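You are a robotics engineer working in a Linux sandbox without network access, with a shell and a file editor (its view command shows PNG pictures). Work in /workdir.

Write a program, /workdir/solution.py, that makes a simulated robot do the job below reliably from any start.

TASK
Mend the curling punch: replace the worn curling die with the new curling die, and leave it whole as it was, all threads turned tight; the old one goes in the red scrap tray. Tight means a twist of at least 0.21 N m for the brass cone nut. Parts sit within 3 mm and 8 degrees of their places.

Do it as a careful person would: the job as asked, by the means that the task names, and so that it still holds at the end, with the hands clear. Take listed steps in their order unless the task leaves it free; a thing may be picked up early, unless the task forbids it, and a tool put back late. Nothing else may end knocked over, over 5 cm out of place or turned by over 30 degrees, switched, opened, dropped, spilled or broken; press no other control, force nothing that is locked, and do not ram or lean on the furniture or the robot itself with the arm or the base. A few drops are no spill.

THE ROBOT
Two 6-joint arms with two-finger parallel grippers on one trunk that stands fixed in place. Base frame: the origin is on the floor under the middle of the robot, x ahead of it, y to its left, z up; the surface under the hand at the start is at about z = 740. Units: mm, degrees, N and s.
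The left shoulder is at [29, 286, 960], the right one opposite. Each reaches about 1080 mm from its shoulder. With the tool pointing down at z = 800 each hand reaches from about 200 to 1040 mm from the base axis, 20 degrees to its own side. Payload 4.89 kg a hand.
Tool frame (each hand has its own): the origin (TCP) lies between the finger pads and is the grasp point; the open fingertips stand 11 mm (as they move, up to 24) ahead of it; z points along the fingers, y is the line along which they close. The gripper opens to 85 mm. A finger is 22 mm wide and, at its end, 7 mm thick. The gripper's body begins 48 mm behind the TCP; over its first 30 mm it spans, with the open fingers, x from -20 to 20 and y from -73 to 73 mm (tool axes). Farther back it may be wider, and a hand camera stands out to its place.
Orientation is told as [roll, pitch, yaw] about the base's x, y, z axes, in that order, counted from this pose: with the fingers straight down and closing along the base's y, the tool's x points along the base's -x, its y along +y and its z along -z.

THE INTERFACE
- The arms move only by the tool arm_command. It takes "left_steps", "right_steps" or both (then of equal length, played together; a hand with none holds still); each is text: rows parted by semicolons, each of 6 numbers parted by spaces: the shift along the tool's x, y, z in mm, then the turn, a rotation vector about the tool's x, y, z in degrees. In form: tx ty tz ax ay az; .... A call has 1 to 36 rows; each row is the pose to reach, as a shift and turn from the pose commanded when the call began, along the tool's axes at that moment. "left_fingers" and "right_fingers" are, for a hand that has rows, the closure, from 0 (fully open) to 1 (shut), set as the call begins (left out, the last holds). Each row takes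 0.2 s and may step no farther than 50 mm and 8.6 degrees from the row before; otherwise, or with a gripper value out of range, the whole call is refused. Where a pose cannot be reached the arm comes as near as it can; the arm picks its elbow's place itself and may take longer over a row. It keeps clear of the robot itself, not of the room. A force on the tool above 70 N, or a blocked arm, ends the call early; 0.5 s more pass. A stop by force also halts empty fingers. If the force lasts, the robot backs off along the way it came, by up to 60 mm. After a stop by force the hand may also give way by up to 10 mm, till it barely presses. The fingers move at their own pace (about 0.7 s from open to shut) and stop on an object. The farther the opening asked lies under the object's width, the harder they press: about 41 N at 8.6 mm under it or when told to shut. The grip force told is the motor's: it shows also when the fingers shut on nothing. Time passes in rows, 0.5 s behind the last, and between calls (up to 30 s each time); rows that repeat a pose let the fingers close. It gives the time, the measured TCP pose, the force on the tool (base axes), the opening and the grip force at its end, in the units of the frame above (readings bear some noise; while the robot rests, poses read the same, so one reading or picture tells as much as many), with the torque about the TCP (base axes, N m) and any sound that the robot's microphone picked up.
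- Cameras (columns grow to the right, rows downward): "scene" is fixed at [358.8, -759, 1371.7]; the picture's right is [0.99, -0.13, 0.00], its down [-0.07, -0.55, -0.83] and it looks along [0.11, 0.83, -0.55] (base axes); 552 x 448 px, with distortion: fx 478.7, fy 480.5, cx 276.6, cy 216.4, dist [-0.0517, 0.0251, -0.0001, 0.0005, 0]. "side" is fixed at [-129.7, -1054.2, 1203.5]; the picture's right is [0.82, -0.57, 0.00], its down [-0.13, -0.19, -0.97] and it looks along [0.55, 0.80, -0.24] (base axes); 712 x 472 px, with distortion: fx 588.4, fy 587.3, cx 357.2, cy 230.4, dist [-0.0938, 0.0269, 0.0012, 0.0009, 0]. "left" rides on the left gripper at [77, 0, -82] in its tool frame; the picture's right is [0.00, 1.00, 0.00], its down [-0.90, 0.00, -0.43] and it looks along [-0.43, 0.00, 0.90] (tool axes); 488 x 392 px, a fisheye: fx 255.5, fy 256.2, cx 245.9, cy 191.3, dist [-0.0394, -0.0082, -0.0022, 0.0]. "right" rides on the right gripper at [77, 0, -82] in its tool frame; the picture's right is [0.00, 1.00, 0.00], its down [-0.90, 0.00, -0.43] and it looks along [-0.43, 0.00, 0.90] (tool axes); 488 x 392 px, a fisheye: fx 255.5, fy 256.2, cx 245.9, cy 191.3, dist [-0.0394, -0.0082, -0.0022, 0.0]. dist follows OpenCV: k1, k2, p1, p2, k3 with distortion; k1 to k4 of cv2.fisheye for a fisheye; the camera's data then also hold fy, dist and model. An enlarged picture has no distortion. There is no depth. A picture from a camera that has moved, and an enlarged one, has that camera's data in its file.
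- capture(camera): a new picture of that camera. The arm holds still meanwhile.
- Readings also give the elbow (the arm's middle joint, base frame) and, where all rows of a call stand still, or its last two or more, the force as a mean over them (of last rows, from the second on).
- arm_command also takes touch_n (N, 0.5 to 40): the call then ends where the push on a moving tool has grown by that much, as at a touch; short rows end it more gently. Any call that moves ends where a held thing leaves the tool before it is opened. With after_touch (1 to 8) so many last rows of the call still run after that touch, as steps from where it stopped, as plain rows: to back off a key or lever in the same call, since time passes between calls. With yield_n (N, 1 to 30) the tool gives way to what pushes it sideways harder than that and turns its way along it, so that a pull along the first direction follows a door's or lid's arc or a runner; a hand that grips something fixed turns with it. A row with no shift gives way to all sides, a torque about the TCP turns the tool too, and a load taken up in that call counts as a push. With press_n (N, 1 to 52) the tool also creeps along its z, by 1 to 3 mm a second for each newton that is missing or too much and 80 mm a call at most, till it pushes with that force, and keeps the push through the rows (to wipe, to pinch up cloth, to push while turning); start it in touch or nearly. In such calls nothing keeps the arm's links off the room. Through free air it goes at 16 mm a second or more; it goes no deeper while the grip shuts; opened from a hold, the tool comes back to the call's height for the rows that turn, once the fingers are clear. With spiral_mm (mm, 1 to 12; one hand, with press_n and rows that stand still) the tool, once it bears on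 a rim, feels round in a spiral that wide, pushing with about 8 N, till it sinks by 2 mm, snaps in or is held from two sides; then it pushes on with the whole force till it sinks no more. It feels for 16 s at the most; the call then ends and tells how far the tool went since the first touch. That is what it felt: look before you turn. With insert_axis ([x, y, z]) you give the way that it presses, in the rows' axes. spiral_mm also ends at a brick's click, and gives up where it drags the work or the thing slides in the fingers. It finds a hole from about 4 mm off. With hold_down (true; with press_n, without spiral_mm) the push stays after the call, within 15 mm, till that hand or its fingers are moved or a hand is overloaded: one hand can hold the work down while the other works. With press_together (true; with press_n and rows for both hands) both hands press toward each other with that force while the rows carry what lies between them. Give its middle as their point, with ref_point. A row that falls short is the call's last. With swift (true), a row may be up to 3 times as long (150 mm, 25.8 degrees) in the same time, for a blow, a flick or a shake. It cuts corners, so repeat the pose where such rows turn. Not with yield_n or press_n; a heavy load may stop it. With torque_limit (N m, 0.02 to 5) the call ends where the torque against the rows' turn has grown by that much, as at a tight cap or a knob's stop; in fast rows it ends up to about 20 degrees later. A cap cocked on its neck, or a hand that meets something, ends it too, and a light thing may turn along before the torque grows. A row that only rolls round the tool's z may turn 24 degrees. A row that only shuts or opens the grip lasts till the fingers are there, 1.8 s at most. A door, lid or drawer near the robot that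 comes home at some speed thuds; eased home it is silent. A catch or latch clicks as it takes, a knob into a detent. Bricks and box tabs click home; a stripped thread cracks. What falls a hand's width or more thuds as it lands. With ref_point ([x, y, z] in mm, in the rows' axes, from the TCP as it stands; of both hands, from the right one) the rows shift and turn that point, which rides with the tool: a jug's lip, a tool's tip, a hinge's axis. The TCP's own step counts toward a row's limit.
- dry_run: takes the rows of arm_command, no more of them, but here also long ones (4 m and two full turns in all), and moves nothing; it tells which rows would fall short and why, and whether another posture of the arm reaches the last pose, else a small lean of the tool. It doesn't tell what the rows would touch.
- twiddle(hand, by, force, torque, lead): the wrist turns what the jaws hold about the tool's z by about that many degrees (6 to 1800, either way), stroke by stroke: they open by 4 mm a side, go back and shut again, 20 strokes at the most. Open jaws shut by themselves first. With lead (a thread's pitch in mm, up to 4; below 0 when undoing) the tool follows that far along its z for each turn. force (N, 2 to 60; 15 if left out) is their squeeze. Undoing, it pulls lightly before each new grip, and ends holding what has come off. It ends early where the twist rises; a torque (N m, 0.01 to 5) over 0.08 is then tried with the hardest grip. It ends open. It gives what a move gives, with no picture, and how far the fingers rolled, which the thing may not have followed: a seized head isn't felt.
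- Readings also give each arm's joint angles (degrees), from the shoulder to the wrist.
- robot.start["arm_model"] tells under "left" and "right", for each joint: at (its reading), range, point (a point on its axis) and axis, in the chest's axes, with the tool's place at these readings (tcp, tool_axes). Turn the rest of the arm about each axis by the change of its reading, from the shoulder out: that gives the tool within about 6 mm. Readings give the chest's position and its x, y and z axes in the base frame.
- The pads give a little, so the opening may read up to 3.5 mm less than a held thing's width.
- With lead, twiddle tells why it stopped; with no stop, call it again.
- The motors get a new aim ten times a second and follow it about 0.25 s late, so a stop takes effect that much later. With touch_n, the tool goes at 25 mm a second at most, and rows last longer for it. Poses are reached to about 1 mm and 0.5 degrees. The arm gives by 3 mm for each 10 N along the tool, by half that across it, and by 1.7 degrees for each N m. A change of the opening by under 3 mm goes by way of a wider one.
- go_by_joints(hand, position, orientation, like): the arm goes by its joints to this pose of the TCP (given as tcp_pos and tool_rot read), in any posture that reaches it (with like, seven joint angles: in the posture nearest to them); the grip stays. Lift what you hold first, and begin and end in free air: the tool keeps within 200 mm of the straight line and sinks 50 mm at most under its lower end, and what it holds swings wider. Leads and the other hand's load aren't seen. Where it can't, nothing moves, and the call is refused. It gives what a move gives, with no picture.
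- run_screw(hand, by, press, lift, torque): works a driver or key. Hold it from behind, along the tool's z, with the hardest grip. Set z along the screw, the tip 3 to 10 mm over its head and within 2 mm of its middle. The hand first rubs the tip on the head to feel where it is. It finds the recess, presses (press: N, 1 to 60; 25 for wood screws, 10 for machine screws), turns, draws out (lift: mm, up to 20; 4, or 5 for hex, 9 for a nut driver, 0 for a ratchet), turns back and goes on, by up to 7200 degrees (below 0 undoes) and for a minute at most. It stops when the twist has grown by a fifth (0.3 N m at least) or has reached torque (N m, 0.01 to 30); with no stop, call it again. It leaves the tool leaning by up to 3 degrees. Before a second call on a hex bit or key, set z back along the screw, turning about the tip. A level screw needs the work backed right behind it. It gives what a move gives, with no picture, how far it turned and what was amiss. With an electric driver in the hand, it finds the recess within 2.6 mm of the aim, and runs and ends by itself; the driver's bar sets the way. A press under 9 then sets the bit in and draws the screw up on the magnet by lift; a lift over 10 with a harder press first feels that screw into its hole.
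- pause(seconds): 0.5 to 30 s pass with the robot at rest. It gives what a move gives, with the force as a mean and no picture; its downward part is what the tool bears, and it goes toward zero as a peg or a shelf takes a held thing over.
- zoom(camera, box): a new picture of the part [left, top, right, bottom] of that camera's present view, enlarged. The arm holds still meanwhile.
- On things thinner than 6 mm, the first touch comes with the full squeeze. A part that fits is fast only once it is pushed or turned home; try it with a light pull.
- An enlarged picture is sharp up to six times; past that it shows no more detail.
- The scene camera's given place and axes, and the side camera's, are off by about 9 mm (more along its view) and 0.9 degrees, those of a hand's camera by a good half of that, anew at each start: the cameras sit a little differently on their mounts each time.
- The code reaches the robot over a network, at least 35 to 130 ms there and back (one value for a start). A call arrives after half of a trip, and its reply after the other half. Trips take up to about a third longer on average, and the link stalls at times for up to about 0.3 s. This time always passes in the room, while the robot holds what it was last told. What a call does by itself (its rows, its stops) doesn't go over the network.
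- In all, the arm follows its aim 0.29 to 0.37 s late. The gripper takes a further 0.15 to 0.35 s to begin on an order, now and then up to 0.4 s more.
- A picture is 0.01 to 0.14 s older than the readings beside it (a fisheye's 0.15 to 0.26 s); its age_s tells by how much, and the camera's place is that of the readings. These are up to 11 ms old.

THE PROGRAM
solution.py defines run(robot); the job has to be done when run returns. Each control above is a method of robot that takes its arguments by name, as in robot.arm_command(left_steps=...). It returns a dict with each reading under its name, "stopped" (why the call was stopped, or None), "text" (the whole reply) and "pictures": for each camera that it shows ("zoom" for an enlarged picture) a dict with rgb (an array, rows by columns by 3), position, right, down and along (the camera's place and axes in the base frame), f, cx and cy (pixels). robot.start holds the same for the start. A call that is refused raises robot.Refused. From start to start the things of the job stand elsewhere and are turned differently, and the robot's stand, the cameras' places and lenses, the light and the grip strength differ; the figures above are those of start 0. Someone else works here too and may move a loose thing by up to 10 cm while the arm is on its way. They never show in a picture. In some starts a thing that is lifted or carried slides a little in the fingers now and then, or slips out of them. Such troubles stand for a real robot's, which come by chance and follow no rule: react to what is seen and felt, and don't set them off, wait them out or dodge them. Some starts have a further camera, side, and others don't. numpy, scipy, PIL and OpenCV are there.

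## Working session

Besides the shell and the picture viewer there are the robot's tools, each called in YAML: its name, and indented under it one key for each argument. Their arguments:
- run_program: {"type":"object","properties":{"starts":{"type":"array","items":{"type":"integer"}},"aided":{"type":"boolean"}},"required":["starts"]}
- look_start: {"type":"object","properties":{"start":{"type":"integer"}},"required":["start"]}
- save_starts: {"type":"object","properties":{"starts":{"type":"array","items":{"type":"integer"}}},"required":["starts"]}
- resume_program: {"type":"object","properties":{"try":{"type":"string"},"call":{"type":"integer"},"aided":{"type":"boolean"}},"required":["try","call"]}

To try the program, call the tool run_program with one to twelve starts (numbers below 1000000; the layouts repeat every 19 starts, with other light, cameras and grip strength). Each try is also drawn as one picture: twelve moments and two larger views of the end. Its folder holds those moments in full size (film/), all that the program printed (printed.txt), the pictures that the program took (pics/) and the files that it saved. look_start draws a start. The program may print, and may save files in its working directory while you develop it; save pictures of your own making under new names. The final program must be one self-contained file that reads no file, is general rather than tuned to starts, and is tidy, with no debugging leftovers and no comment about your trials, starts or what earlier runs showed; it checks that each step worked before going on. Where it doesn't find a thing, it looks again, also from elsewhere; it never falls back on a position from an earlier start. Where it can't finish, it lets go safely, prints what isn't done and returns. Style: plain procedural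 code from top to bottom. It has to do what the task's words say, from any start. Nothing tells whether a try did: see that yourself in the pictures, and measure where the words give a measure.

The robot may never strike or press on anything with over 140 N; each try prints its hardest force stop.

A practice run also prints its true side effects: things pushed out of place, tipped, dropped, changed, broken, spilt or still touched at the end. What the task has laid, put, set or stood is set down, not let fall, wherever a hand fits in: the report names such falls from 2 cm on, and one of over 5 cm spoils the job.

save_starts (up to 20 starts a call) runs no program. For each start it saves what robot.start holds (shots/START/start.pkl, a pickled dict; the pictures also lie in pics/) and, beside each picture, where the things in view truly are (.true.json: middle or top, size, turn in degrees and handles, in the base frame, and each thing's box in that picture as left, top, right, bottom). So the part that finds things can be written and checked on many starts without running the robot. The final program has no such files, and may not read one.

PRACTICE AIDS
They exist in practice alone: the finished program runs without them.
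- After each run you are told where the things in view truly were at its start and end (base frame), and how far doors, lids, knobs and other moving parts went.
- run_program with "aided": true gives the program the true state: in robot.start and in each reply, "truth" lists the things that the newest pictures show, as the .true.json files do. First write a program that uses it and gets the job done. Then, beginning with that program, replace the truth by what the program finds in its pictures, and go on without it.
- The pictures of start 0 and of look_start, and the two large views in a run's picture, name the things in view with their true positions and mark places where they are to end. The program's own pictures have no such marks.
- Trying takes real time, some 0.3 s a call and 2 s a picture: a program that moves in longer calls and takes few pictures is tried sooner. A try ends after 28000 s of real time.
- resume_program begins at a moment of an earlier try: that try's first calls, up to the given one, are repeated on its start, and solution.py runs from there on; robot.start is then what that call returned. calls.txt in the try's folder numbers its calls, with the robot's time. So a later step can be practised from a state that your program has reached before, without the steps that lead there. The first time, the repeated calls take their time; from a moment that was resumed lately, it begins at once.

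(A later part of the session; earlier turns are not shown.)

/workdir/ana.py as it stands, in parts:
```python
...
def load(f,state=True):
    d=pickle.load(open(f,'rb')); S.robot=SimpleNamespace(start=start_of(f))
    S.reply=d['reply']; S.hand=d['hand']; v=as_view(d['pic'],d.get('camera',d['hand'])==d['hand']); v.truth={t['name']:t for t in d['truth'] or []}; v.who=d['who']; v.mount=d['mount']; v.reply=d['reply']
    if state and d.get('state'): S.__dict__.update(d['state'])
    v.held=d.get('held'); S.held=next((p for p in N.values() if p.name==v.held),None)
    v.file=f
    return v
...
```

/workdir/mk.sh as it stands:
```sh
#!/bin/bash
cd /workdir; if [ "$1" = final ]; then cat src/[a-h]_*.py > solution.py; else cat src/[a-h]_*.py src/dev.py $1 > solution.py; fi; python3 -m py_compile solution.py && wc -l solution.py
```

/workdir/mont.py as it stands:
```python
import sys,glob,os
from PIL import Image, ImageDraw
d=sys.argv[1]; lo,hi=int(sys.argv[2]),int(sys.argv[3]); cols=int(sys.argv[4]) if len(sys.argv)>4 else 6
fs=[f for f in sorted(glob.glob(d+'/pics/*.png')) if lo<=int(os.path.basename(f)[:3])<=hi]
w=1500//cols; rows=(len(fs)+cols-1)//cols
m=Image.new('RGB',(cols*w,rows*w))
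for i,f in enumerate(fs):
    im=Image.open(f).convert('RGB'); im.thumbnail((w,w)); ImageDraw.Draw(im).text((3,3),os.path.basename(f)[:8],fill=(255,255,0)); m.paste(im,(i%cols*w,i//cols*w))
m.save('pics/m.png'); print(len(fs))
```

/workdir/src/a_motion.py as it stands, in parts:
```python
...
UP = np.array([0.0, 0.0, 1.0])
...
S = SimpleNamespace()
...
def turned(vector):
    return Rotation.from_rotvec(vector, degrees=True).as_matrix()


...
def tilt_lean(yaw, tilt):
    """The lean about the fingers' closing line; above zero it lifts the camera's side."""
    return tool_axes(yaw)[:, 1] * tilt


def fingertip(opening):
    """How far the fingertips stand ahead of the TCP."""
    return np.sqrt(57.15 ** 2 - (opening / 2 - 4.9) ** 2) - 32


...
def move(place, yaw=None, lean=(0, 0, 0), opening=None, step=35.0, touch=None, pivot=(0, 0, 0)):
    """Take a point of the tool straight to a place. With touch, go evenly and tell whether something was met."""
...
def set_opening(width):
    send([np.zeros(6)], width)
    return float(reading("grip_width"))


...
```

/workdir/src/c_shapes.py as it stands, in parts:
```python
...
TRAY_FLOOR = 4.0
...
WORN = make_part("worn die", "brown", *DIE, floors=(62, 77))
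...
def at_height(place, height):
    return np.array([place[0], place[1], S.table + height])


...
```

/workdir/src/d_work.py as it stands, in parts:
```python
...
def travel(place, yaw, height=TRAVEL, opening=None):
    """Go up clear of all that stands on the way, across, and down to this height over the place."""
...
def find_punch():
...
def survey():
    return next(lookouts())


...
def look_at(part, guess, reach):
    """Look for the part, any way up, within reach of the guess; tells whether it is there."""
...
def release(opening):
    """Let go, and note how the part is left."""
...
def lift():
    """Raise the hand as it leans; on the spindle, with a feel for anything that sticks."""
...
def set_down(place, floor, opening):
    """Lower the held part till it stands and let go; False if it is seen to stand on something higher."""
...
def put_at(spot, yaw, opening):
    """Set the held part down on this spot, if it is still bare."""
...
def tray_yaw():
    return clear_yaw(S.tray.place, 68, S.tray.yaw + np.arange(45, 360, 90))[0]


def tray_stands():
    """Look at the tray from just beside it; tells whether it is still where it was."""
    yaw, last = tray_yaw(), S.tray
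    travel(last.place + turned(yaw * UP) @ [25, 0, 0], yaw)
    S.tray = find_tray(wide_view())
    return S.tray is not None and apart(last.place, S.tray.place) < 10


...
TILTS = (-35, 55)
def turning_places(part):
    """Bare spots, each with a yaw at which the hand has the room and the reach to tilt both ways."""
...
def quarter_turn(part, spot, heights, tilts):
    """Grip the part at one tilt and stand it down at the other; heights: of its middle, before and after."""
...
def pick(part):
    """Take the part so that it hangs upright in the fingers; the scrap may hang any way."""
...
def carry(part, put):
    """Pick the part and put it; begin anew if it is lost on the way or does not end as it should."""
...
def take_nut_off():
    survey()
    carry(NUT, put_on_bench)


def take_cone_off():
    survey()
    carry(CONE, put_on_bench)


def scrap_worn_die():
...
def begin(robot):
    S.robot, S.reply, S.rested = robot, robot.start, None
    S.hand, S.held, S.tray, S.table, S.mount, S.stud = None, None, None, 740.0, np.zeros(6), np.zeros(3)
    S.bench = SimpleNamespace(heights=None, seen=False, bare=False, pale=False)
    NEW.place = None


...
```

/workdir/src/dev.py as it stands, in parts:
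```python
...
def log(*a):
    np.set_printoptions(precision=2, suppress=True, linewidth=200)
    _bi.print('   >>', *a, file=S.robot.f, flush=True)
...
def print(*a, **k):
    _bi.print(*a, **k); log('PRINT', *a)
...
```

run_program:
  starts: [59,63,61]
  aided: true

```text
start 59: the program ran to its end; ended at 566 s after 283 calls; force stops 0; side effects: none; picture: runs/027_start59/film.png
truly, at the start (base frame, mm): new curling die middle [313.0, 177.0, 748.0], turned 102.0 degrees; nylon pilot cone middle [385.0, 60.0, 835.0], turned -90.0 degrees; brass cone nut middle [385.0, 60.0, 861.0], turned -90.0 degrees; worn curling die middle [385.0, 60.0, 810.0], turned -90.0 degrees; red scrap tray top [418.0, -39.0, 744.0], turned -106.0 degrees; brass ejector middle [595.0, 445.0, 774.0], turned -90.0 degrees; brass ejector middle [653.0, 445.0, 774.0], turned -90.0 degrees; brass ejector middle [537.0, 445.0, 774.0], turned -90.0 degrees; brass ejector middle [711.0, 445.0, 774.0], turned -90.0 degrees; brass ejector middle [479.0, 445.0, 774.0], turned -90.0 degrees; nylon cup mould middle [592.0, 528.0, 764.0], turned -90.0 degrees; blue clamp bell middle [695.0, 524.0, 765.0], turned -90.0 degrees; nylon cup mould middle [495.0, 528.0, 764.0], turned -90.0 degrees; curling punch leaflet middle [635.0, 153.0, 873.0], turned -98.0 degrees; red scrap tray middle [418.0, -39.0, 751.0], turned -106.0 degrees; five-cup stack middle [600.0, -330.0, 773.0], turned -140.0 degrees
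truly, at the end (base frame, mm): new curling die middle [385.0, 60.0, 810.0], turned 89.0 degrees; nylon pilot cone middle [409.0, 196.0, 757.0], turned 175.0 degrees; brass cone nut middle [413.0, 279.0, 749.0], turned 68.0 degrees; worn curling die middle [419.0, -40.0, 752.0], turned -58.0 degrees; red scrap tray top [418.0, -39.0, 744.0], turned -106.0 degrees; red scrap tray middle [418.0, -39.0, 751.0], turned -106.0 degrees; curling punch leaflet middle [635.0, 153.0, 873.0], turned -98.0 degrees; five-cup stack middle [570.0, -425.0, 773.0], turned -70.0 degrees; brass ejector middle [479.0, 445.0, 774.0], turned -90.0 degrees; five-cup stack middle [600.0, -330.0, 773.0], turned -140.0 degrees; five-cup stack middle [675.0, -415.0, 773.0], turned -15.0 degrees; brass ejector middle [537.0, 445.0, 774.0], turned -90.0 degrees
Trying again: the brass cone nut slipped out of the fingers.
Trying again: the pilot cone slipped out of the fingers.
robot time 565.4 real 508

start 63: the program ran to its end; ended at 368 s after 188 calls; force stops 0; side effects: none; picture: runs/027_start63/film.png
truly, at the start (base frame, mm): new curling die middle [459.0, 305.0, 748.0], turned -168.0 degrees; nylon pilot cone middle [385.0, 110.0, 835.0], turned -90.0 degrees; brass cone nut middle [385.0, 110.0, 861.0], turned -90.0 degrees; worn curling die middle [385.0, 110.0, 810.0], turned -90.0 degrees; red scrap tray top [351.0, 2.0, 744.0], turned -54.0 degrees; brass ejector middle [479.0, 495.0, 774.0], turned -90.0 degrees; brass ejector middle [537.0, 495.0, 774.0], turned -90.0 degrees; brass ejector middle [595.0, 495.0, 774.0], turned -90.0 degrees; brass ejector middle [653.0, 495.0, 774.0], turned -90.0 degrees; curling punch leaflet middle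 [649.0, 232.0, 873.0], turned -95.0 degrees; nylon cup mould middle [495.0, 578.0, 764.0], turned -90.0 degrees; nylon cup mould middle [592.0, 578.0, 764.0], turned -90.0 degrees; brass ejector middle [711.0, 495.0, 774.0], turned -90.0 degrees; red scrap tray middle [351.0, 2.0, 751.0], turned -54.0 degrees; five-cup stack middle [600.0, -280.0, 773.0], turned -140.0 degrees; nylon cup mould middle [495.0, 675.0, 764.0], turned -90.0 degrees
truly, at the end (base frame, mm): new curling die middle [385.0, 110.0, 810.0], turned -153.0 degrees; nylon pilot cone middle [464.0, 202.0, 757.0], turned -91.0 degrees; brass cone nut middle [384.0, 223.0, 749.0], turned 161.0 degrees; worn curling die middle [351.0, -1.0, 752.0], turned -105.0 degrees; red scrap tray top [351.0, 2.0, 744.0], turned -54.0 degrees; red scrap tray middle [351.0, 2.0, 751.0], turned -54.0 degrees; curling punch leaflet middle [649.0, 232.0, 873.0], turned -95.0 degrees; five-cup stack middle [570.0, -375.0, 773.0], turned -70.0 degrees; brass ejector middle [479.0, 495.0, 774.0], turned -90.0 degrees; brass ejector middle [537.0, 495.0, 774.0], turned -90.0 degrees; five-cup stack middle [675.0, -365.0, 773.0], turned -15.0 degrees; five-cup stack middle [600.0, -280.0, 773.0], turned -140.0 degrees
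robot time 368.2 real 315

start 61: the program ran to its end; ended at 408 s after 229 calls; force stops 0; side effects: none; picture: runs/027_start61/film.png
truly, at the start (base frame, mm): new curling die middle [872.0, 95.0, 748.0], turned 146.0 degrees; nylon pilot cone middle [668.0, -18.0, 835.0], turned -135.0 degrees; brass cone nut middle [668.0, -18.0, 861.0], turned -135.0 degrees; worn curling die middle [668.0, -18.0, 810.0], turned -135.0 degrees; red scrap tray top [626.0, -151.0, 744.0], turned -153.0 degrees; five-cup stack middle [544.0, -446.0, 773.0], turned 175.0 degrees; red scrap tray middle [626.0, -151.0, 751.0], turned -153.0 degrees; five-cup stack middle [626.0, -513.0, 773.0], turned -135.0 degrees; five-cup stack middle [456.0, -492.0, 773.0], turned -115.0 degrees; curling punch leaflet middle [890.0, -201.0, 873.0], turned -129.0 degrees; five-cup stack middle [537.0, -559.0, 773.0], turned -60.0 degrees
truly, at the end (base frame, mm): new curling die middle [669.0, -18.0, 810.0], turned 165.0 degrees; nylon pilot cone middle [769.0, 33.0, 757.0], turned 119.0 degrees; brass cone nut middle [708.0, 87.0, 749.0], turned 100.0 degrees; worn curling die middle [626.0, -152.0, 752.0], turned 115.0 degrees; red scrap tray top [626.0, -151.0, 744.0], turned -153.0 degrees; red scrap tray middle [626.0, -151.0, 751.0], turned -153.0 degrees; curling punch leaflet middle [890.0, -201.0, 873.0], turned -129.0 degrees; five-cup stack middle [456.0, -492.0, 773.0], turned -115.0 degrees; five-cup stack middle [537.0, -559.0, 773.0], turned -60.0 degrees; five-cup stack middle [544.0, -446.0, 773.0], turned 175.0 degrees; five-cup stack middle [626.0, -513.0, 773.0], turned -135.0 degrees; brass ejector middle [1007.0, 188.0, 774.0],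 turned -135.0 degrees; sleeving leaflet middle [572.0, -805.0, 873.0], turned -135.0 degrees; brass ejector middle [1048.0, 147.0, 774.0], turned -135.0 degrees
Trying again: the pilot cone slipped out of the fingers.
robot time 407.5 real 355
```

```bash
cd /workdir && cat > solution.py <<'EOF'
def run(robot):
    print([l for l in robot.start["text"].split("\n") if not l.startswith(("right_", "chest"))])
    r = robot.pause(seconds=2)
EOF
cat src/x_resume.py
```

```text
def _run(robot):
    begin(robot)
    robot.start = _pk.load(open('/workdir/runs/021_start31/start.pkl', 'rb'))
    take_hand('right')
    S.stud, S.mount = np.array([485.12, -89.94, 868.73]), np.array([0.32, -5.29, -3.98, 0.21, -0.17, 0.33])
    S.table = S.stud[2] - STUD_TIP
    NUT.place = np.array([496.8, 45.9, 749.]); WORN.place = S.stud
    for step in [take_cone_off, scrap_worn_die, fit_new_die, fit_cone, fit_and_tighten_nut, check_scrap_tray]: step()
    print('done', S.twist)
```

resume_program:
  try: "026_start63"
  call: 161

```text
start 63: the program ran to its end; ended at 318 s after 1 calls; force stops 0; side effects: curl die old is still touched; curl die old was dropped, not set down; picture: runs/028_start63/film.png
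truly, at the start (base frame, mm): new curling die middle [459.0, 305.0, 748.0], turned -168.0 degrees; nylon pilot cone middle [385.0, 110.0, 835.0], turned -90.0 degrees; brass cone nut middle [385.0, 110.0, 861.0], turned -90.0 degrees; worn curling die middle [385.0, 110.0, 810.0], turned -90.0 degrees; red scrap tray top [351.0, 2.0, 744.0], turned -54.0 degrees; brass ejector middle [479.0, 495.0, 774.0], turned -90.0 degrees; brass ejector middle [537.0, 495.0, 774.0], turned -90.0 degrees; brass ejector middle [595.0, 495.0, 774.0], turned -90.0 degrees; brass ejector middle [653.0, 495.0, 774.0], turned -90.0 degrees; curling punch leaflet middle [649.0, 232.0, 873.0], turned -95.0 degrees; nylon cup mould middle [495.0, 578.0, 764.0], turned -90.0 degrees; nylon cup mould middle [592.0, 578.0, 764.0], turned -90.0 degrees; brass ejector middle [711.0, 495.0, 774.0], turned -90.0 degrees; red scrap tray middle [351.0, 2.0, 751.0], turned -54.0 degrees; five-cup stack middle [600.0, -280.0, 773.0], turned -140.0 degrees; nylon cup mould middle [495.0, 675.0, 764.0], turned -90.0 degrees
truly, at the end (base frame, mm): new curling die middle [459.0, 305.0, 748.0], turned -168.0 degrees; nylon pilot cone middle [465.0, 198.0, 757.0], turned -90.0 degrees; brass cone nut middle [385.0, 222.0, 749.0], turned 165.0 degrees; worn curling die middle [323.0, -18.0, 763.0], turned -6.0 degrees; red scrap tray top [346.0, -1.0, 744.0], turned -53.0 degrees; red scrap tray middle [346.0, -1.0, 751.0], turned -53.0 degrees; five-cup stack middle [600.0, -280.0, 773.0], turned -140.0 degrees; five-cup stack middle [570.0, -375.0, 773.0], turned -70.0 degrees; curling punch leaflet middle [649.0, 232.0, 873.0], turned -95.0 degrees; five-cup stack middle [705.0, -270.0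, 773.0], turned -90.0 degrees; five-cup stack middle [675.0, -365.0, 773.0], turned -15.0 degrees
['clock: 315.2', 'left_tcp_pos: [350.2, -37.8, 794.0]', 'left_tool_rot: [0.3, 0.3, 29.1]', 'left_ft_force: [1.1, 0.7, 0.0]', 'left_mean force: [-0.03, 0.79, 0.57]', 'left_ft_torque: [0.04, -0.02, -0.01]', 'left_grip_width: 31.1', 'left_gripper_force: 0.2', 'left_joint angles: [43.2, 25.5, 0.0, 116.1, 141.2, 89.8, 72.3]', 'left_elbow: [188.7, 290.5, 1343.5]', "left joints allow a turn about the tool's z of: [240.0, -100.0]"]
```

resume_program:
  try: "026_start63"
  call: 199

```text
start 63: the program ran to its end; ended at 418 s after 1 calls; force stops 0; side effects: curl die old was dropped, not set down; picture: runs/029_start63/film.png
truly, at the start (base frame, mm): new curling die middle [459.0, 305.0, 748.0], turned -168.0 degrees; nylon pilot cone middle [385.0, 110.0, 835.0], turned -90.0 degrees; brass cone nut middle [385.0, 110.0, 861.0], turned -90.0 degrees; worn curling die middle [385.0, 110.0, 810.0], turned -90.0 degrees; red scrap tray top [351.0, 2.0, 744.0], turned -54.0 degrees; brass ejector middle [479.0, 495.0, 774.0], turned -90.0 degrees; brass ejector middle [537.0, 495.0, 774.0], turned -90.0 degrees; brass ejector middle [595.0, 495.0, 774.0], turned -90.0 degrees; brass ejector middle [653.0, 495.0, 774.0], turned -90.0 degrees; curling punch leaflet middle [649.0, 232.0, 873.0], turned -95.0 degrees; nylon cup mould middle [495.0, 578.0, 764.0], turned -90.0 degrees; nylon cup mould middle [592.0, 578.0, 764.0], turned -90.0 degrees; brass ejector middle [711.0, 495.0, 774.0], turned -90.0 degrees; red scrap tray middle [351.0, 2.0, 751.0], turned -54.0 degrees; five-cup stack middle [600.0, -280.0, 773.0], turned -140.0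 degrees; nylon cup mould middle [495.0, 675.0, 764.0], turned -90.0 degrees
truly, at the end (base frame, mm): new curling die middle [459.0, 305.0, 748.0], turned -168.0 degrees; nylon pilot cone middle [465.0, 198.0, 757.0], turned -90.0 degrees; brass cone nut middle [385.0, 222.0, 749.0], turned 165.0 degrees; worn curling die middle [359.0, -9.0, 752.0], turned -41.0 degrees; red scrap tray top [355.0, -25.0, 744.0], turned -54.0 degrees; red scrap tray middle [355.0, -25.0, 751.0], turned -54.0 degrees; five-cup stack middle [600.0, -280.0, 773.0], turned -140.0 degrees; curling punch leaflet middle [649.0, 232.0, 873.0], turned -95.0 degrees; five-cup stack middle [570.0, -375.0, 773.0], turned -70.0 degrees; five-cup stack middle [705.0, -270.0, 773.0], turned -90.0 degrees; five-cup stack middle [675.0, -365.0, 773.0], turned -15.0 degrees
['clock: 414.9', 'left_tcp_pos: [355.0, -8.4, 842.0]', 'left_tool_rot: [0.5, 0.0, 179.8]', 'left_ft_force: [0.9, 0.3, -0.4]', 'left_ft_torque: [-0.03, 0.03, -0.01]', 'left_grip_width: 67.8', 'left_gripper_force: 0.1', 'left_joint angles: [40.3, 17.6, 0.0, 118.4, 136.3, 89.6, -139.8]', 'left_elbow: [152.8, 330.8, 1364.9]', "left joints allow a turn about the tool's z of: [30.0, -310.0]"]
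```

```bash
cd /workdir && cat src/x_tip.py; python3 - <<'EOF'
import pickle
for s in (59,63,61):
    d=pickle.load(open('runs/027_start%d/start.pkl'%s,'rb')); print(s,d['left_tcp_pos'])
    if s==59:
        print([t for t in d['truth'] if 'tray' in t['name']])
EOF
```

```text
def _pics(part, spot, h):
    y = S.yaw
    move(at_height(S.aim, 90), step=12)
    for yaw, z in ((y, 85), (middle_yaw(spot) + 60, 178), (middle_yaw(spot) - 60, 85)):
        move(at_height(spot, z), yaw)
        close_view(at_height(spot, h), np.hypot(part.radius, part.half) + (12 if z < 100 else 24))
def _tip(part, n):
    survey(); pick(part)
    for spot, yaw in turning_places(part):
        if put_at(spot, yaw, part.opening): break
    hs = [part.half, part.radius]
    for k in range(n):
        quarter_turn(part, spot, hs, TILTS); hs = hs[::-1]
    _pics(part, spot, hs[0]); part.place = None
    log('TIPPED', part.name, n)
def _run(robot):
    begin(robot)
    find_punch(); take_nut_off(); take_cone_off()
    for part, n in ((NUT, 1), (NUT, 2), (CONE, 1), (CONE, 2), (NEW, 2)):
        try:
            _tip(part, n); carry(part, put_on_bench); print('recovered', part.name, n)
        except Trouble as t: print('FAILED', part.name, n, t); let_go()
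59 [597.6, 405.2, 1092.9]
[{'name': 'red scrap tray', 'top': [418.0, -39.0, 744.0], 'size': [92.0, 92.0], 'yaw': -106.0}, {'name': 'red scrap tray', 'centre': [418.0, -39.0, 751.0], 'size': [100.0, 100.0, 22.0], 'yaw': -106.0, 'tilt': 0, 'foot_top_z': [740.0, 762.0]}]
63 [474.7, 421.0, 1122.3]
61 [599.5, 240.3, 1052.5]
```

```bash
cd /workdir && cat > src/x_fall.py <<'EOF'

def _let_fall():
    survey(); pick(WORN); tray_stands(); travel(S.tray.place, tray_yaw())
    move(at_height(S.tray.place, 110)); release(75); lift(); WORN.place = None
def _run(robot):
    begin(robot); x = robot.start['left_tcp_pos'][1]
    find_punch(); take_nut_off(); take_cone_off()
    if abs(x - 405.2) < 2:
        print('A: fall, retake, lay flat'); _let_fall(); carry(WORN, put_in_tray)
    elif abs(x - 421) < 2:
        print('C: on edge, no fall'); survey(); pick(WORN)
        for spot, yaw in turning_places(WORN):
            if put_at(spot, yaw, 68): break
        quarter_turn(WORN, spot, [8, 29], TILTS); move(at_height(S.aim, 100), step=12); carry(WORN, put_in_tray)
    else:
        print('D: fall, bench, tray'); _let_fall(); carry(WORN, put_on_bench); carry(WORN, put_in_tray)
EOF
./mk.sh src/x_fall.py
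```

```text
1438 solution.py
```

run_program:
  starts: [59,63,61]
  aided: true

```text
start 59: the program ran to its end; ended at 346 s after 183 calls; force stops 0; side effects: none; picture: runs/030_start59/film.png
truly, at the start (base frame, mm): new curling die middle [313.0, 177.0, 748.0], turned 102.0 degrees; nylon pilot cone middle [385.0, 60.0, 835.0], turned -90.0 degrees; brass cone nut middle [385.0, 60.0, 861.0], turned -90.0 degrees; worn curling die middle [385.0, 60.0, 810.0], turned -90.0 degrees; red scrap tray top [418.0, -39.0, 744.0], turned -106.0 degrees; brass ejector middle [595.0, 445.0, 774.0], turned -90.0 degrees; brass ejector middle [653.0, 445.0, 774.0], turned -90.0 degrees; brass ejector middle [537.0, 445.0, 774.0], turned -90.0 degrees; brass ejector middle [711.0, 445.0, 774.0], turned -90.0 degrees; brass ejector middle [479.0, 445.0, 774.0], turned -90.0 degrees; nylon cup mould middle [592.0, 528.0, 764.0], turned -90.0 degrees; blue clamp bell middle [695.0, 524.0, 765.0], turned -90.0 degrees; nylon cup mould middle [495.0, 528.0, 764.0], turned -90.0 degrees; curling punch leaflet middle [635.0, 153.0, 873.0], turned -98.0 degrees; red scrap tray middle [418.0, -39.0, 751.0], turned -106.0 degrees; five-cup stack middle [600.0, -330.0, 773.0], turned -140.0 degrees
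truly, at the end (base frame, mm): new curling die middle [313.0, 177.0, 748.0], turned 102.0 degrees; nylon pilot cone middle [421.0, 292.0, 757.0], turned -60.0 degrees; brass cone nut middle [406.0, 205.0, 749.0], turned 93.0 degrees; worn curling die middle [419.0, -39.0, 752.0], turned 117.0 degrees; red scrap tray top [418.0, -39.0, 744.0], turned -106.0 degrees; five-cup stack middle [570.0, -425.0, 773.0], turned -70.0 degrees; red scrap tray middle [418.0, -39.0, 751.0], turned -106.0 degrees; curling punch leaflet middle [635.0, 153.0, 873.0], turned -98.0 degrees; five-cup stack middle [600.0, -330.0, 773.0], turned -140.0 degrees; five-cup stack middle [675.0, -415.0, 773.0], turned -15.0 degrees
A: fall, retake, lay flat
robot time 346.2 real 339

start 63: the program ran to its end; ended at 382 s after 188 calls; force stops 0; side effects: none; picture: runs/030_start63/film.png
truly, at the start (base frame, mm): new curling die middle [459.0, 305.0, 748.0], turned -168.0 degrees; nylon pilot cone middle [385.0, 110.0, 835.0], turned -90.0 degrees; brass cone nut middle [385.0, 110.0, 861.0], turned -90.0 degrees; worn curling die middle [385.0, 110.0, 810.0], turned -90.0 degrees; red scrap tray top [351.0, 2.0, 744.0], turned -54.0 degrees; brass ejector middle [479.0, 495.0, 774.0], turned -90.0 degrees; brass ejector middle [537.0, 495.0, 774.0], turned -90.0 degrees; brass ejector middle [595.0, 495.0, 774.0], turned -90.0 degrees; brass ejector middle [653.0, 495.0, 774.0], turned -90.0 degrees; curling punch leaflet middle [649.0, 232.0, 873.0], turned -95.0 degrees; nylon cup mould middle [495.0, 578.0, 764.0], turned -90.0 degrees; nylon cup mould middle [592.0, 578.0, 764.0], turned -90.0 degrees; brass ejector middle [711.0, 495.0, 774.0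], turned -90.0 degrees; red scrap tray middle [351.0, 2.0, 751.0], turned -54.0 degrees; five-cup stack middle [600.0, -280.0, 773.0], turned -140.0 degrees; nylon cup mould middle [495.0, 675.0, 764.0], turned -90.0 degrees
truly, at the end (base frame, mm): new curling die middle [459.0, 305.0, 748.0], turned -168.0 degrees; nylon pilot cone middle [464.0, 198.0, 757.0], turned -90.0 degrees; brass cone nut middle [385.0, 223.0, 749.0], turned 162.0 degrees; worn curling die middle [351.0, 2.0, 773.0], turned 81.0 degrees; red scrap tray top [351.0, 2.0, 744.0], turned -54.0 degrees; five-cup stack middle [570.0, -375.0, 773.0], turned -70.0 degrees; red scrap tray middle [351.0, 2.0, 751.0], turned -54.0 degrees; curling punch leaflet middle [649.0, 232.0, 873.0], turned -95.0 degrees; five-cup stack middle [675.0, -365.0, 773.0], turned -15.0 degrees; five-cup stack middle [600.0, -280.0, 773.0], turned -140.0 degrees
C: on edge, no fall
robot time 381.4 real 367

start 61: the program ran to its end; ended at 252 s after 141 calls; force stops 0; side effects: none; picture: runs/030_start61/film.png
truly, at the start (base frame, mm): new curling die middle [872.0, 95.0, 748.0], turned 146.0 degrees; nylon pilot cone middle [668.0, -18.0, 835.0], turned -135.0 degrees; brass cone nut middle [668.0, -18.0, 861.0], turned -135.0 degrees; worn curling die middle [668.0, -18.0, 810.0], turned -135.0 degrees; red scrap tray top [626.0, -151.0, 744.0], turned -153.0 degrees; five-cup stack middle [544.0, -446.0, 773.0], turned 175.0 degrees; red scrap tray middle [626.0, -151.0, 751.0], turned -153.0 degrees; five-cup stack middle [626.0, -513.0, 773.0], turned -135.0 degrees; five-cup stack middle [456.0, -492.0, 773.0], turned -115.0 degrees; curling punch leaflet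 middle [890.0, -201.0, 873.0], turned -129.0 degrees; five-cup stack middle [537.0, -559.0, 773.0], turned -60.0 degrees
truly, at the end (base frame, mm): new curling die middle [872.0, 95.0, 748.0], turned 146.0 degrees; nylon pilot cone middle [772.0, 30.0, 757.0], turned -150.0 degrees; brass cone nut middle [711.0, 87.0, 749.0], turned 102.0 degrees; worn curling die middle [669.0, -18.0, 810.0], turned -135.0 degrees; red scrap tray top [626.0, -151.0, 744.0], turned -153.0 degrees; red scrap tray middle [626.0, -151.0, 751.0], turned -153.0 degrees; curling punch leaflet middle [890.0, -201.0, 873.0], turned -129.0 degrees; five-cup stack middle [456.0, -492.0, 773.0], turned -115.0 degrees; five-cup stack middle [537.0, -559.0, 773.0], turned -60.0 degrees; five-cup stack middle [544.0, -446.0, 773.0], turned 175.0 degrees; five-cup stack middle [626.0, -513.0, 773.0], turned -135.0 degrees; brass ejector middle [1007.0, 188.0, 774.0], turned -135.0 degrees; brass ejector middle [1048.0, 147.0, 774.0], turned -135.0 degrees; sleeving leaflet middle [572.0, -805.0, 873.0], turned -135.0 degrees; brass ejector middle [1089.0, 106.0, 774.0], turned -135.0 degrees
D: fall, bench, tray
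Traceback (most recent call last):
  File "solution.py", line 1420, in run
    try: _run(_Proxy(robot))
         ~~~~^^^^^^^^^^^^^^^
  File "solution.py", line 1438, in _run
    print('D: fall, bench, tray'); _let_fall(); carry(WORN, put_on_bench); carry(WORN, put_in_tray)
                                   ~~~~~~~~~^^
  File "solution.py", line 1425, in _let_fall
    survey(); pick(WORN); tray_stands(); travel(S.tray.place, tray_yaw())
              ~~~~^^^^^^
  File "solution.py", line 1123, in pick
    take(part)
    ~~~~^^^^^^
  File "solution.py", line 967, in take
    return lift()
  File "solution.py", line 897, in lift
    elif move(at_height(S.aim, TRAVEL), lean=lean, step=5, touch=20):
         ~~~~^^^^^^^^^^^^^^^^^^^^^^^^^^^^^^^^^^^^^^^^^^^^^^^^^^^^^^^
  File "solution.py", line 161, in move
    check_grip()
    ~~~~~~~~~~^^
  File "solution.py", line 118, in check_grip
    raise Trouble("the %s slipped out of the fingers" % name)
<run_path>.Trouble: the worn die slipped out of the fingers
robot time 251.6 real 253
```

```bash
cd /workdir && python3 - <<'EOF'
p=0;out=[]
for l in open('runs/026_start63/calls.txt'):
    a=l.split()
    try: n=int(a[0]); t=float(a[1])
    except: print(l); continue
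    if n>=130: out.append('%d:%s%.1f'%(n,a[3][0] if a[3]!='arm_command' else '',t-p))
    p=t
print(' '.join(out))
EOF
ls runs/026_start63/film; grep -E "^#1(7[0-9]|8[0-9]) " runs/030_start63/log.txt | cut -c1-170; python3 mont.py runs/026_start63 289 600 8
```

```text
130:2.0 131:p1.1 132:z0.1 133:3.5 134:2.0 135:p1.2 136:c0.1 137:3.1 138:p1.2 139:z0.1 140:2.0 141:5.2 142:2.1 143:5.3 144:2.5 145:p1.6 146:2.2 147:2.5 148:2.0 149:p1.1 150:c0.2 151:4.3 152:p1.1 153:z0.1 154:d6.5 155:1.4 156:4.7 157:p1.1 158:z0.1 159:3.7 160:3.2 161:1.0 162:2.9 163:4.3 164:p1.2 165:z0.1 166:2.4 167:p1.1 168:z0.2 169:4.5 170:p1.2 171:z0.1 172:24.1 173:2.4 174:p1.2 175:c0.1 176:4.2 177:p1.1 178:z0.1 179:d6.1 180:3.0 181:4.6 182:p1.2 183:z0.1 184:3.1 185:3.6 186:2.3 187:2.8 188:2.5 189:p1.3 190:c0.1 191:5.8 192:1.6 193:p1.1 194:z0.2 195:4.1 196:2.4 197:2.2 198:1.9 199:2.2 200:p1.2 201:z0.1 202:4.6 203:4.8 204:1.7 205:p1.1 206:c0.1 207:3.1 208:p1.1 209:z0.2 210:2.5 211:p1.2 212:c0.1 213:3.9 214:p1.1 215:z0.2 216:d1.9 217:1.7 218:5.6 219:p1.1 220:z0.2 221:1.1 222:2.5 223:2.4 224:2.8 225:1.4 226:p1.2 227:z0.1 228:26.5 229:1.8 230:p1.2 231:z0.1 232:d30.1 233:1.9 234:4.4 235:p1.1 236:z0.2 237:15.5 238:3.9 239:1.8 240:1.4 241:2.8 242:2.4 243:2.6 244:p1.2 245:z0.1 246:21.4 247:2.0 248:p1.2 249:c0.1 250:3.9 251:p1.1 252:z0.2 253:d1.6 254:2.0 255:5.6 256:p1.2 257:z0.1 258:1.8 259:2.8 260:2.2 261:3.0 262:3.0 263:p1.2 264:z0.1 265:3.5 266:8.1 267:1.2 268:18.2 269:1.3 270:1.6 271:3.4 272:p1.2 273:z0.1 274:3.1 275:p1.2 276:c0.1 277:3.4 278:p1.1 279:z0.2 280:d1.6 281:1.8 282:5.7 283:p1.1 284:z0.1 285:1.9 286:2.9 287:2.3 288:3.0 289:2.0 290:p1.2 291:z0.1 292:3.5 293:7.8 294:1.4 295:3.1 296:p1.1 297:z0.1 298:3.1 299:p1.1 300:c0.1 301:3.5 302:p1.1 303:z0.1 304:d1.9 305:1.4 306:5.7 307:p1.1 308:z0.1 309:1.9 310:2.6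 311:1.6 312:2.8 313:1.9 314:p1.1 315:z0.1 316:3.2 317:2.5 318:7.6 319:1.3 320:1.9 321:p1.1 322:z0.1 323:2.7 324:1.6 325:6.1 326:1.2 327:1.4 328:2.3 329:p1.1 330:z0.2 331:1.4 332:1.4 333:p1.1 334:z0.1 335:2.2 336:2.4 337:3.0 338:2.3 339:4.1 340:1.4 341:3.6 342:1.0 343:1.5 344:4.0 345:1.8 346:3.6 347:1.0 348:1.7 349:4.0 350:2.1 351:3.7 352:1.0 353:1.4 354:4.1 355:1.4 356:3.6 357:1.0 358:1.4 359:5.0 360:2.3 361:3.7 362:1.0 363:1.6 364:4.0 365:1.4 366:3.7 367:1.0 368:1.6 369:5.0 370:2.4 371:3.6 372:1.0 373:2.1 374:1.7 375:1.4 376:2.3 377:p1.1 378:z0.1 379:1.6 380:1.2 381:3.4 382:1.5 383:1.8 384:1.3 385:1.2 386:1.2 387:1.2 388:1.3 389:1.4 390:2.2 391:p1.1 392:z0.2 393:2.4 394:p1.2 395:c0.1
00_0s.png
01_39s.png
02_64s.png
03_104s.png
04_152s.png
05_195s.png
06_278s.png
07_357s.png
08_527s.png
09_727s.png
10_810s.png
11_906s.png
#170 move<lift<take<pick t=345.8 p=[489.9, -22.5, 929.4] r=[-0.1, 11.8, -89.8] F=[0.3, -0.2, -3.2] T=[0.02, 0.04, -0.03] w=57.4 g=40.2 
#171 move<travel<tray_stands<put_in_tray t=347.9 p=[346.3, -24.4, 929.5] r=[0.0, 0.0, -98.9] F=[-0.1, -0.1, -1.3] T=[0.01, 0.01, 0.0] w=57.4 g=40.6 
#173 capture wide_view<tray_stands<put_in_tray<carry new c 459 305 748 y-168 t0 | nylon 464 198 757 y-90 t0 | brass 385 223 749 y162 t0 | worn  346 -25 924 y173 t79 | red
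#174 move<travel<put_in_tray<carry t=353.3 p=[347.9, 2.5, 929.4] r=[0.0, -0.2, 171.0] F=[0.1, -0.2, -2.6] T=[0.06, 0.01, 0.0] w=57.4 g=41.6 
#176 zoom close_view<look_in_hand<set_down<put_in_tray new c 459 305 748 y-168 t0 | nylon 464 198 757 y-90 t0 | brass 385 223 749 y162 t0 | worn  347 3 924 y82 t79 | red 
#177 move<bring<set_down<put_in_tray t=358.7 p=[348.5, 1.7, 814.6] r=[-0.1, 11.0, 171.0] F=[0.3, -0.3, -3.1] T=[0.03, 0.01, 0.03] w=57.4 g=40.9 
#178 move<bring<set_down<put_in_tray t=360.9 p=[348.3, 1.2, 787.2] r=[-0.1, 11.0, 171.0] F=[0.0, 0.6, -2.5] T=[0.01, -0.02, -0.03] w=57.4 g=40.6 
#179 move<bring<set_down<put_in_tray t=363.4 p=[349.8, 2.0, 778.6] r=[-0.1, 11.0, 171.0] F=[0.1, 0.8, -1.3] T=[-0.02, 0.01, 0.0] w=57.4 g=40.6 stopped in row 9 (left hand
#180 set_opening<release<set_down<put_in_tray t=364.8 p=[349.9, 1.9, 778.7] r=[-0.1, 11.0, 171.0] F=[0.0, -0.1, -0.5] T=[0.0, -0.03, 0.0] w=67.7 g=0.0 
#181 move<look_back<put_in_tray<carry t=367.0 p=[349.8, 3.2, 835.2] r=[0.0, 0.2, 171.0] F=[0.1, -0.2, -0.3] T=[0.0, 0.02, -0.01] w=67.7 g=0.0 
#183 zoom close_view<look_at<look_back<put_in_tray new c 459 305 748 y-168 t0 | nylon 464 198 757 y-90 t0 | brass 385 223 749 y162 t0 | worn  351 2 773 y81 t90 | red s 35
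#184 move<travel<lookouts<scrapped t=373.6 p=[348.5, 2.8, 1130.6] r=[0.0, 0.2, 171.0] F=[-0.6, -0.1, 0.1] T=[0.01, -0.01, -0.02] w=67.7 g=0.0 
#185 move<travel<lookouts<scrapped t=378.4 p=[378.3, 92.4, 1129.7] r=[-0.2, 0.3, -30.1] F=[-0.9, 0.3, -0.9] T=[0.02, -0.01, 0.0] w=67.7 g=0.2 
#186 move<travel<lookouts<scrapped t=380.2 p=[384.7, 109.4, 1129.7] r=[0.0, 0.1, 0.0] F=[0.7, 0.1, -0.4] T=[0.0, -0.01, -0.02] w=67.7 g=0.1 
#188 capture wide_view<lookouts<scrapped<put_in_tray new c 459 305 748 y-168 t0 | nylon 464 198 757 y-90 t0 | brass 385 223 749 y162 t0 | worn  351 2 773 y81 t90 | red s 
20
```

View /workdir/pics/m.png

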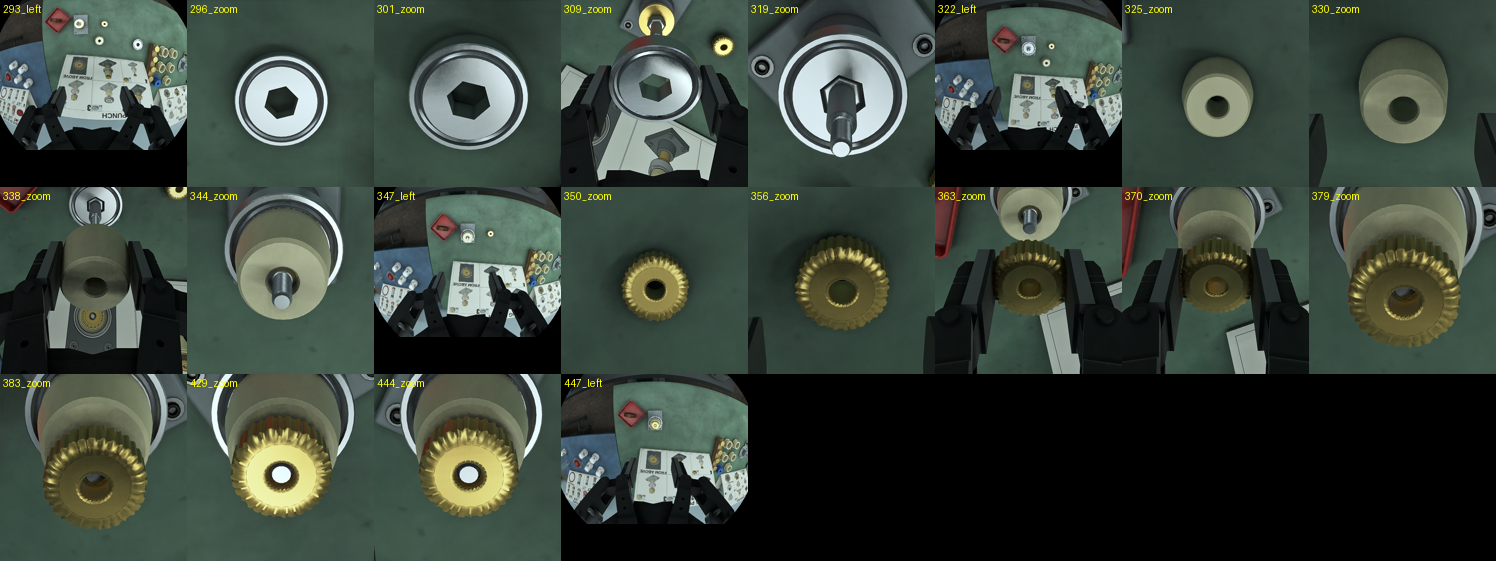

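```bash
cd /workdir && cat > src/x_drag.py <<'EOF'

def _corner(sx, sy):
    """Set the held die down in the middle, then push it into a corner with the fingers."""
    tray_stands(); travel(S.tray.place, tray_yaw()); set_down(S.tray.place, TRAY_FLOOR, 68)
    move(at_height(S.aim, 80), step=12)
def _drag(target, tilt, press):
    look_at(WORN, WORN.place, 12); p = WORN.place
    log('BEFORE', p, S.tray.place, 'tilt', tilt, 'press', press)
    lean = tilt_lean(S.yaw, tilt); tip = np.array([-11 * np.sign(tilt), 0, fingertip(0)])
    move(at_height(p, 40), lean=lean, pivot=tip, opening=0); set_opening(0)
    move(at_height(p, 8), lean=lean, pivot=tip, step=2, touch=3)
    z = (S.aim + S.axes @ tip)[2]; log('tip height', z - S.table)
    move([p[0], p[1], z - press], lean=lean, pivot=tip, step=2)
    move([target[0], target[1], z - press], lean=lean, pivot=tip, step=2)
    move(at_height(S.aim, 80), step=12, lean=lean); move(at_height(S.aim, 80), opening=70)
    look_at(WORN, np.array([target[0], target[1], p[2]]), 20); log('AFTER', WORN.place, 'wanted', target)
def _run(robot):
    begin(robot)
    find_punch(); take_nut_off(); take_cone_off(); scrap_worn_die()
    T = turned(S.tray.yaw * UP)
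    for tilt, press in ((0, 0), (0, 2), (30, -1), (-30, 0)):
        for off in ([14, 14, 0], [0, 0, 0]):
            travel(S.tray.place, tray_yaw()); move(at_height(WORN.place, 80))
            _drag(S.tray.place + T @ off, tilt, press)
        survey()
EOF
./mk.sh src/x_drag.py
```

```text
1447 solution.py
```

run_program:
  starts: [53,56]
  aided: true

```text
start 53: the program ran to its end; ended at 489 s after 279 calls; force stops 0; side effects: none; picture: runs/031_start53/film.png
truly, at the start (base frame, mm): new curling die middle [316.0, 135.0, 748.0], turned 111.0 degrees; nylon pilot cone middle [385.0, 60.0, 835.0], turned -90.0 degrees; brass cone nut middle [385.0, 60.0, 861.0], turned -90.0 degrees; worn curling die middle [385.0, 60.0, 810.0], turned -90.0 degrees; red scrap tray top [297.0, -56.0, 744.0], turned -70.0 degrees; brass ejector middle [653.0, 445.0, 774.0], turned -90.0 degrees; brass ejector middle [711.0, 445.0, 774.0], turned -90.0 degrees; brass ejector middle [595.0, 445.0, 774.0], turned -90.0 degrees; brass ejector middle [537.0, 445.0, 774.0], turned -90.0 degrees; blue clamp bell middle [695.0, 524.0, 765.0], turned -90.0 degrees; brass ejector middle [479.0, 445.0, 774.0], turned -90.0 degrees; nylon cup mould middle [592.0, 528.0, 764.0], turned -90.0 degrees; nylon cup mould middle [689.0, 625.0, 764.0], turned -90.0 degrees; nylon cup mould middle [495.0, 528.0, 764.0], turned -90.0 degrees; five-cup stack middle [600.0, -330.0, 773.0], turned -140.0 degrees; nylon cup mould middle [592.0, 625.0, 764.0], turned -90.0 degrees
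truly, at the end (base frame, mm): new curling die middle [316.0, 135.0, 748.0], turned 111.0 degrees; nylon pilot cone middle [456.0, 152.0, 757.0], turned -90.0 degrees; brass cone nut middle [392.0, 203.0, 749.0], turned 122.0 degrees; worn curling die middle [298.0, -55.0, 752.0], turned -114.0 degrees; red scrap tray top [297.0, -56.0, 744.0], turned -70.0 degrees; five-cup stack middle [570.0, -425.0, 773.0], turned -70.0 degrees; curling punch leaflet middle [643.0, 102.0, 873.0], turned -88.0 degrees; red scrap tray middle [297.0, -56.0, 751.0], turned -70.0 degrees; five-cup stack middle [600.0, -330.0, 773.0], turned -140.0 degrees; five-cup stack middle [675.0, -415.0, 773.0], turned -15.0 degrees
robot time 489.3 real 471

start 56: the program ran to its end; ended at 497 s after 279 calls; force stops 0; side effects: none; picture: runs/031_start56/film.png
truly, at the start (base frame, mm): new curling die middle [385.0, 159.0, 748.0], turned 111.0 degrees; nylon pilot cone middle [385.0, 10.0, 835.0], turned -90.0 degrees; brass cone nut middle [385.0, 10.0, 861.0], turned -90.0 degrees; worn curling die middle [385.0, 10.0, 810.0], turned -90.0 degrees; red scrap tray top [301.0, -118.0, 744.0], turned -111.0 degrees; brass ejector middle [479.0, 395.0, 774.0], turned -90.0 degrees; curling punch leaflet middle [581.0, 88.0, 873.0], turned -97.0 degrees; brass ejector middle [537.0, 395.0, 774.0], turned -90.0 degrees; brass ejector middle [595.0, 395.0, 774.0], turned -90.0 degrees; brass ejector middle [653.0, 395.0, 774.0], turned -90.0 degrees; five-cup stack middle [600.0, -380.0, 773.0], turned -140.0 degrees; brass ejector middle [711.0, 395.0, 774.0], turned -90.0 degrees; nylon cup mould middle [495.0, 478.0, 764.0], turned -90.0 degrees; five-cup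 stack middle [705.0, -370.0, 773.0], turned -90.0 degrees
truly, at the end (base frame, mm): new curling die middle [385.0, 159.0, 748.0], turned 111.0 degrees; nylon pilot cone middle [405.0, 257.0, 757.0], turned -60.0 degrees; brass cone nut middle [313.0, 103.0, 749.0], turned 126.0 degrees; worn curling die middle [301.0, -117.0, 752.0], turned -66.0 degrees; red scrap tray top [301.0, -118.0, 744.0], turned -111.0 degrees; curling punch leaflet middle [581.0, 88.0, 873.0], turned -97.0 degrees; five-cup stack middle [570.0, -475.0, 773.0], turned -70.0 degrees; five-cup stack middle [600.0, -380.0, 773.0], turned -140.0 degrees; red scrap tray middle [301.0, -118.0, 751.0], turned -111.0 degrees; five-cup stack middle [675.0, -465.0, 773.0], turned -15.0 degrees
robot time 497.1 real 497
```

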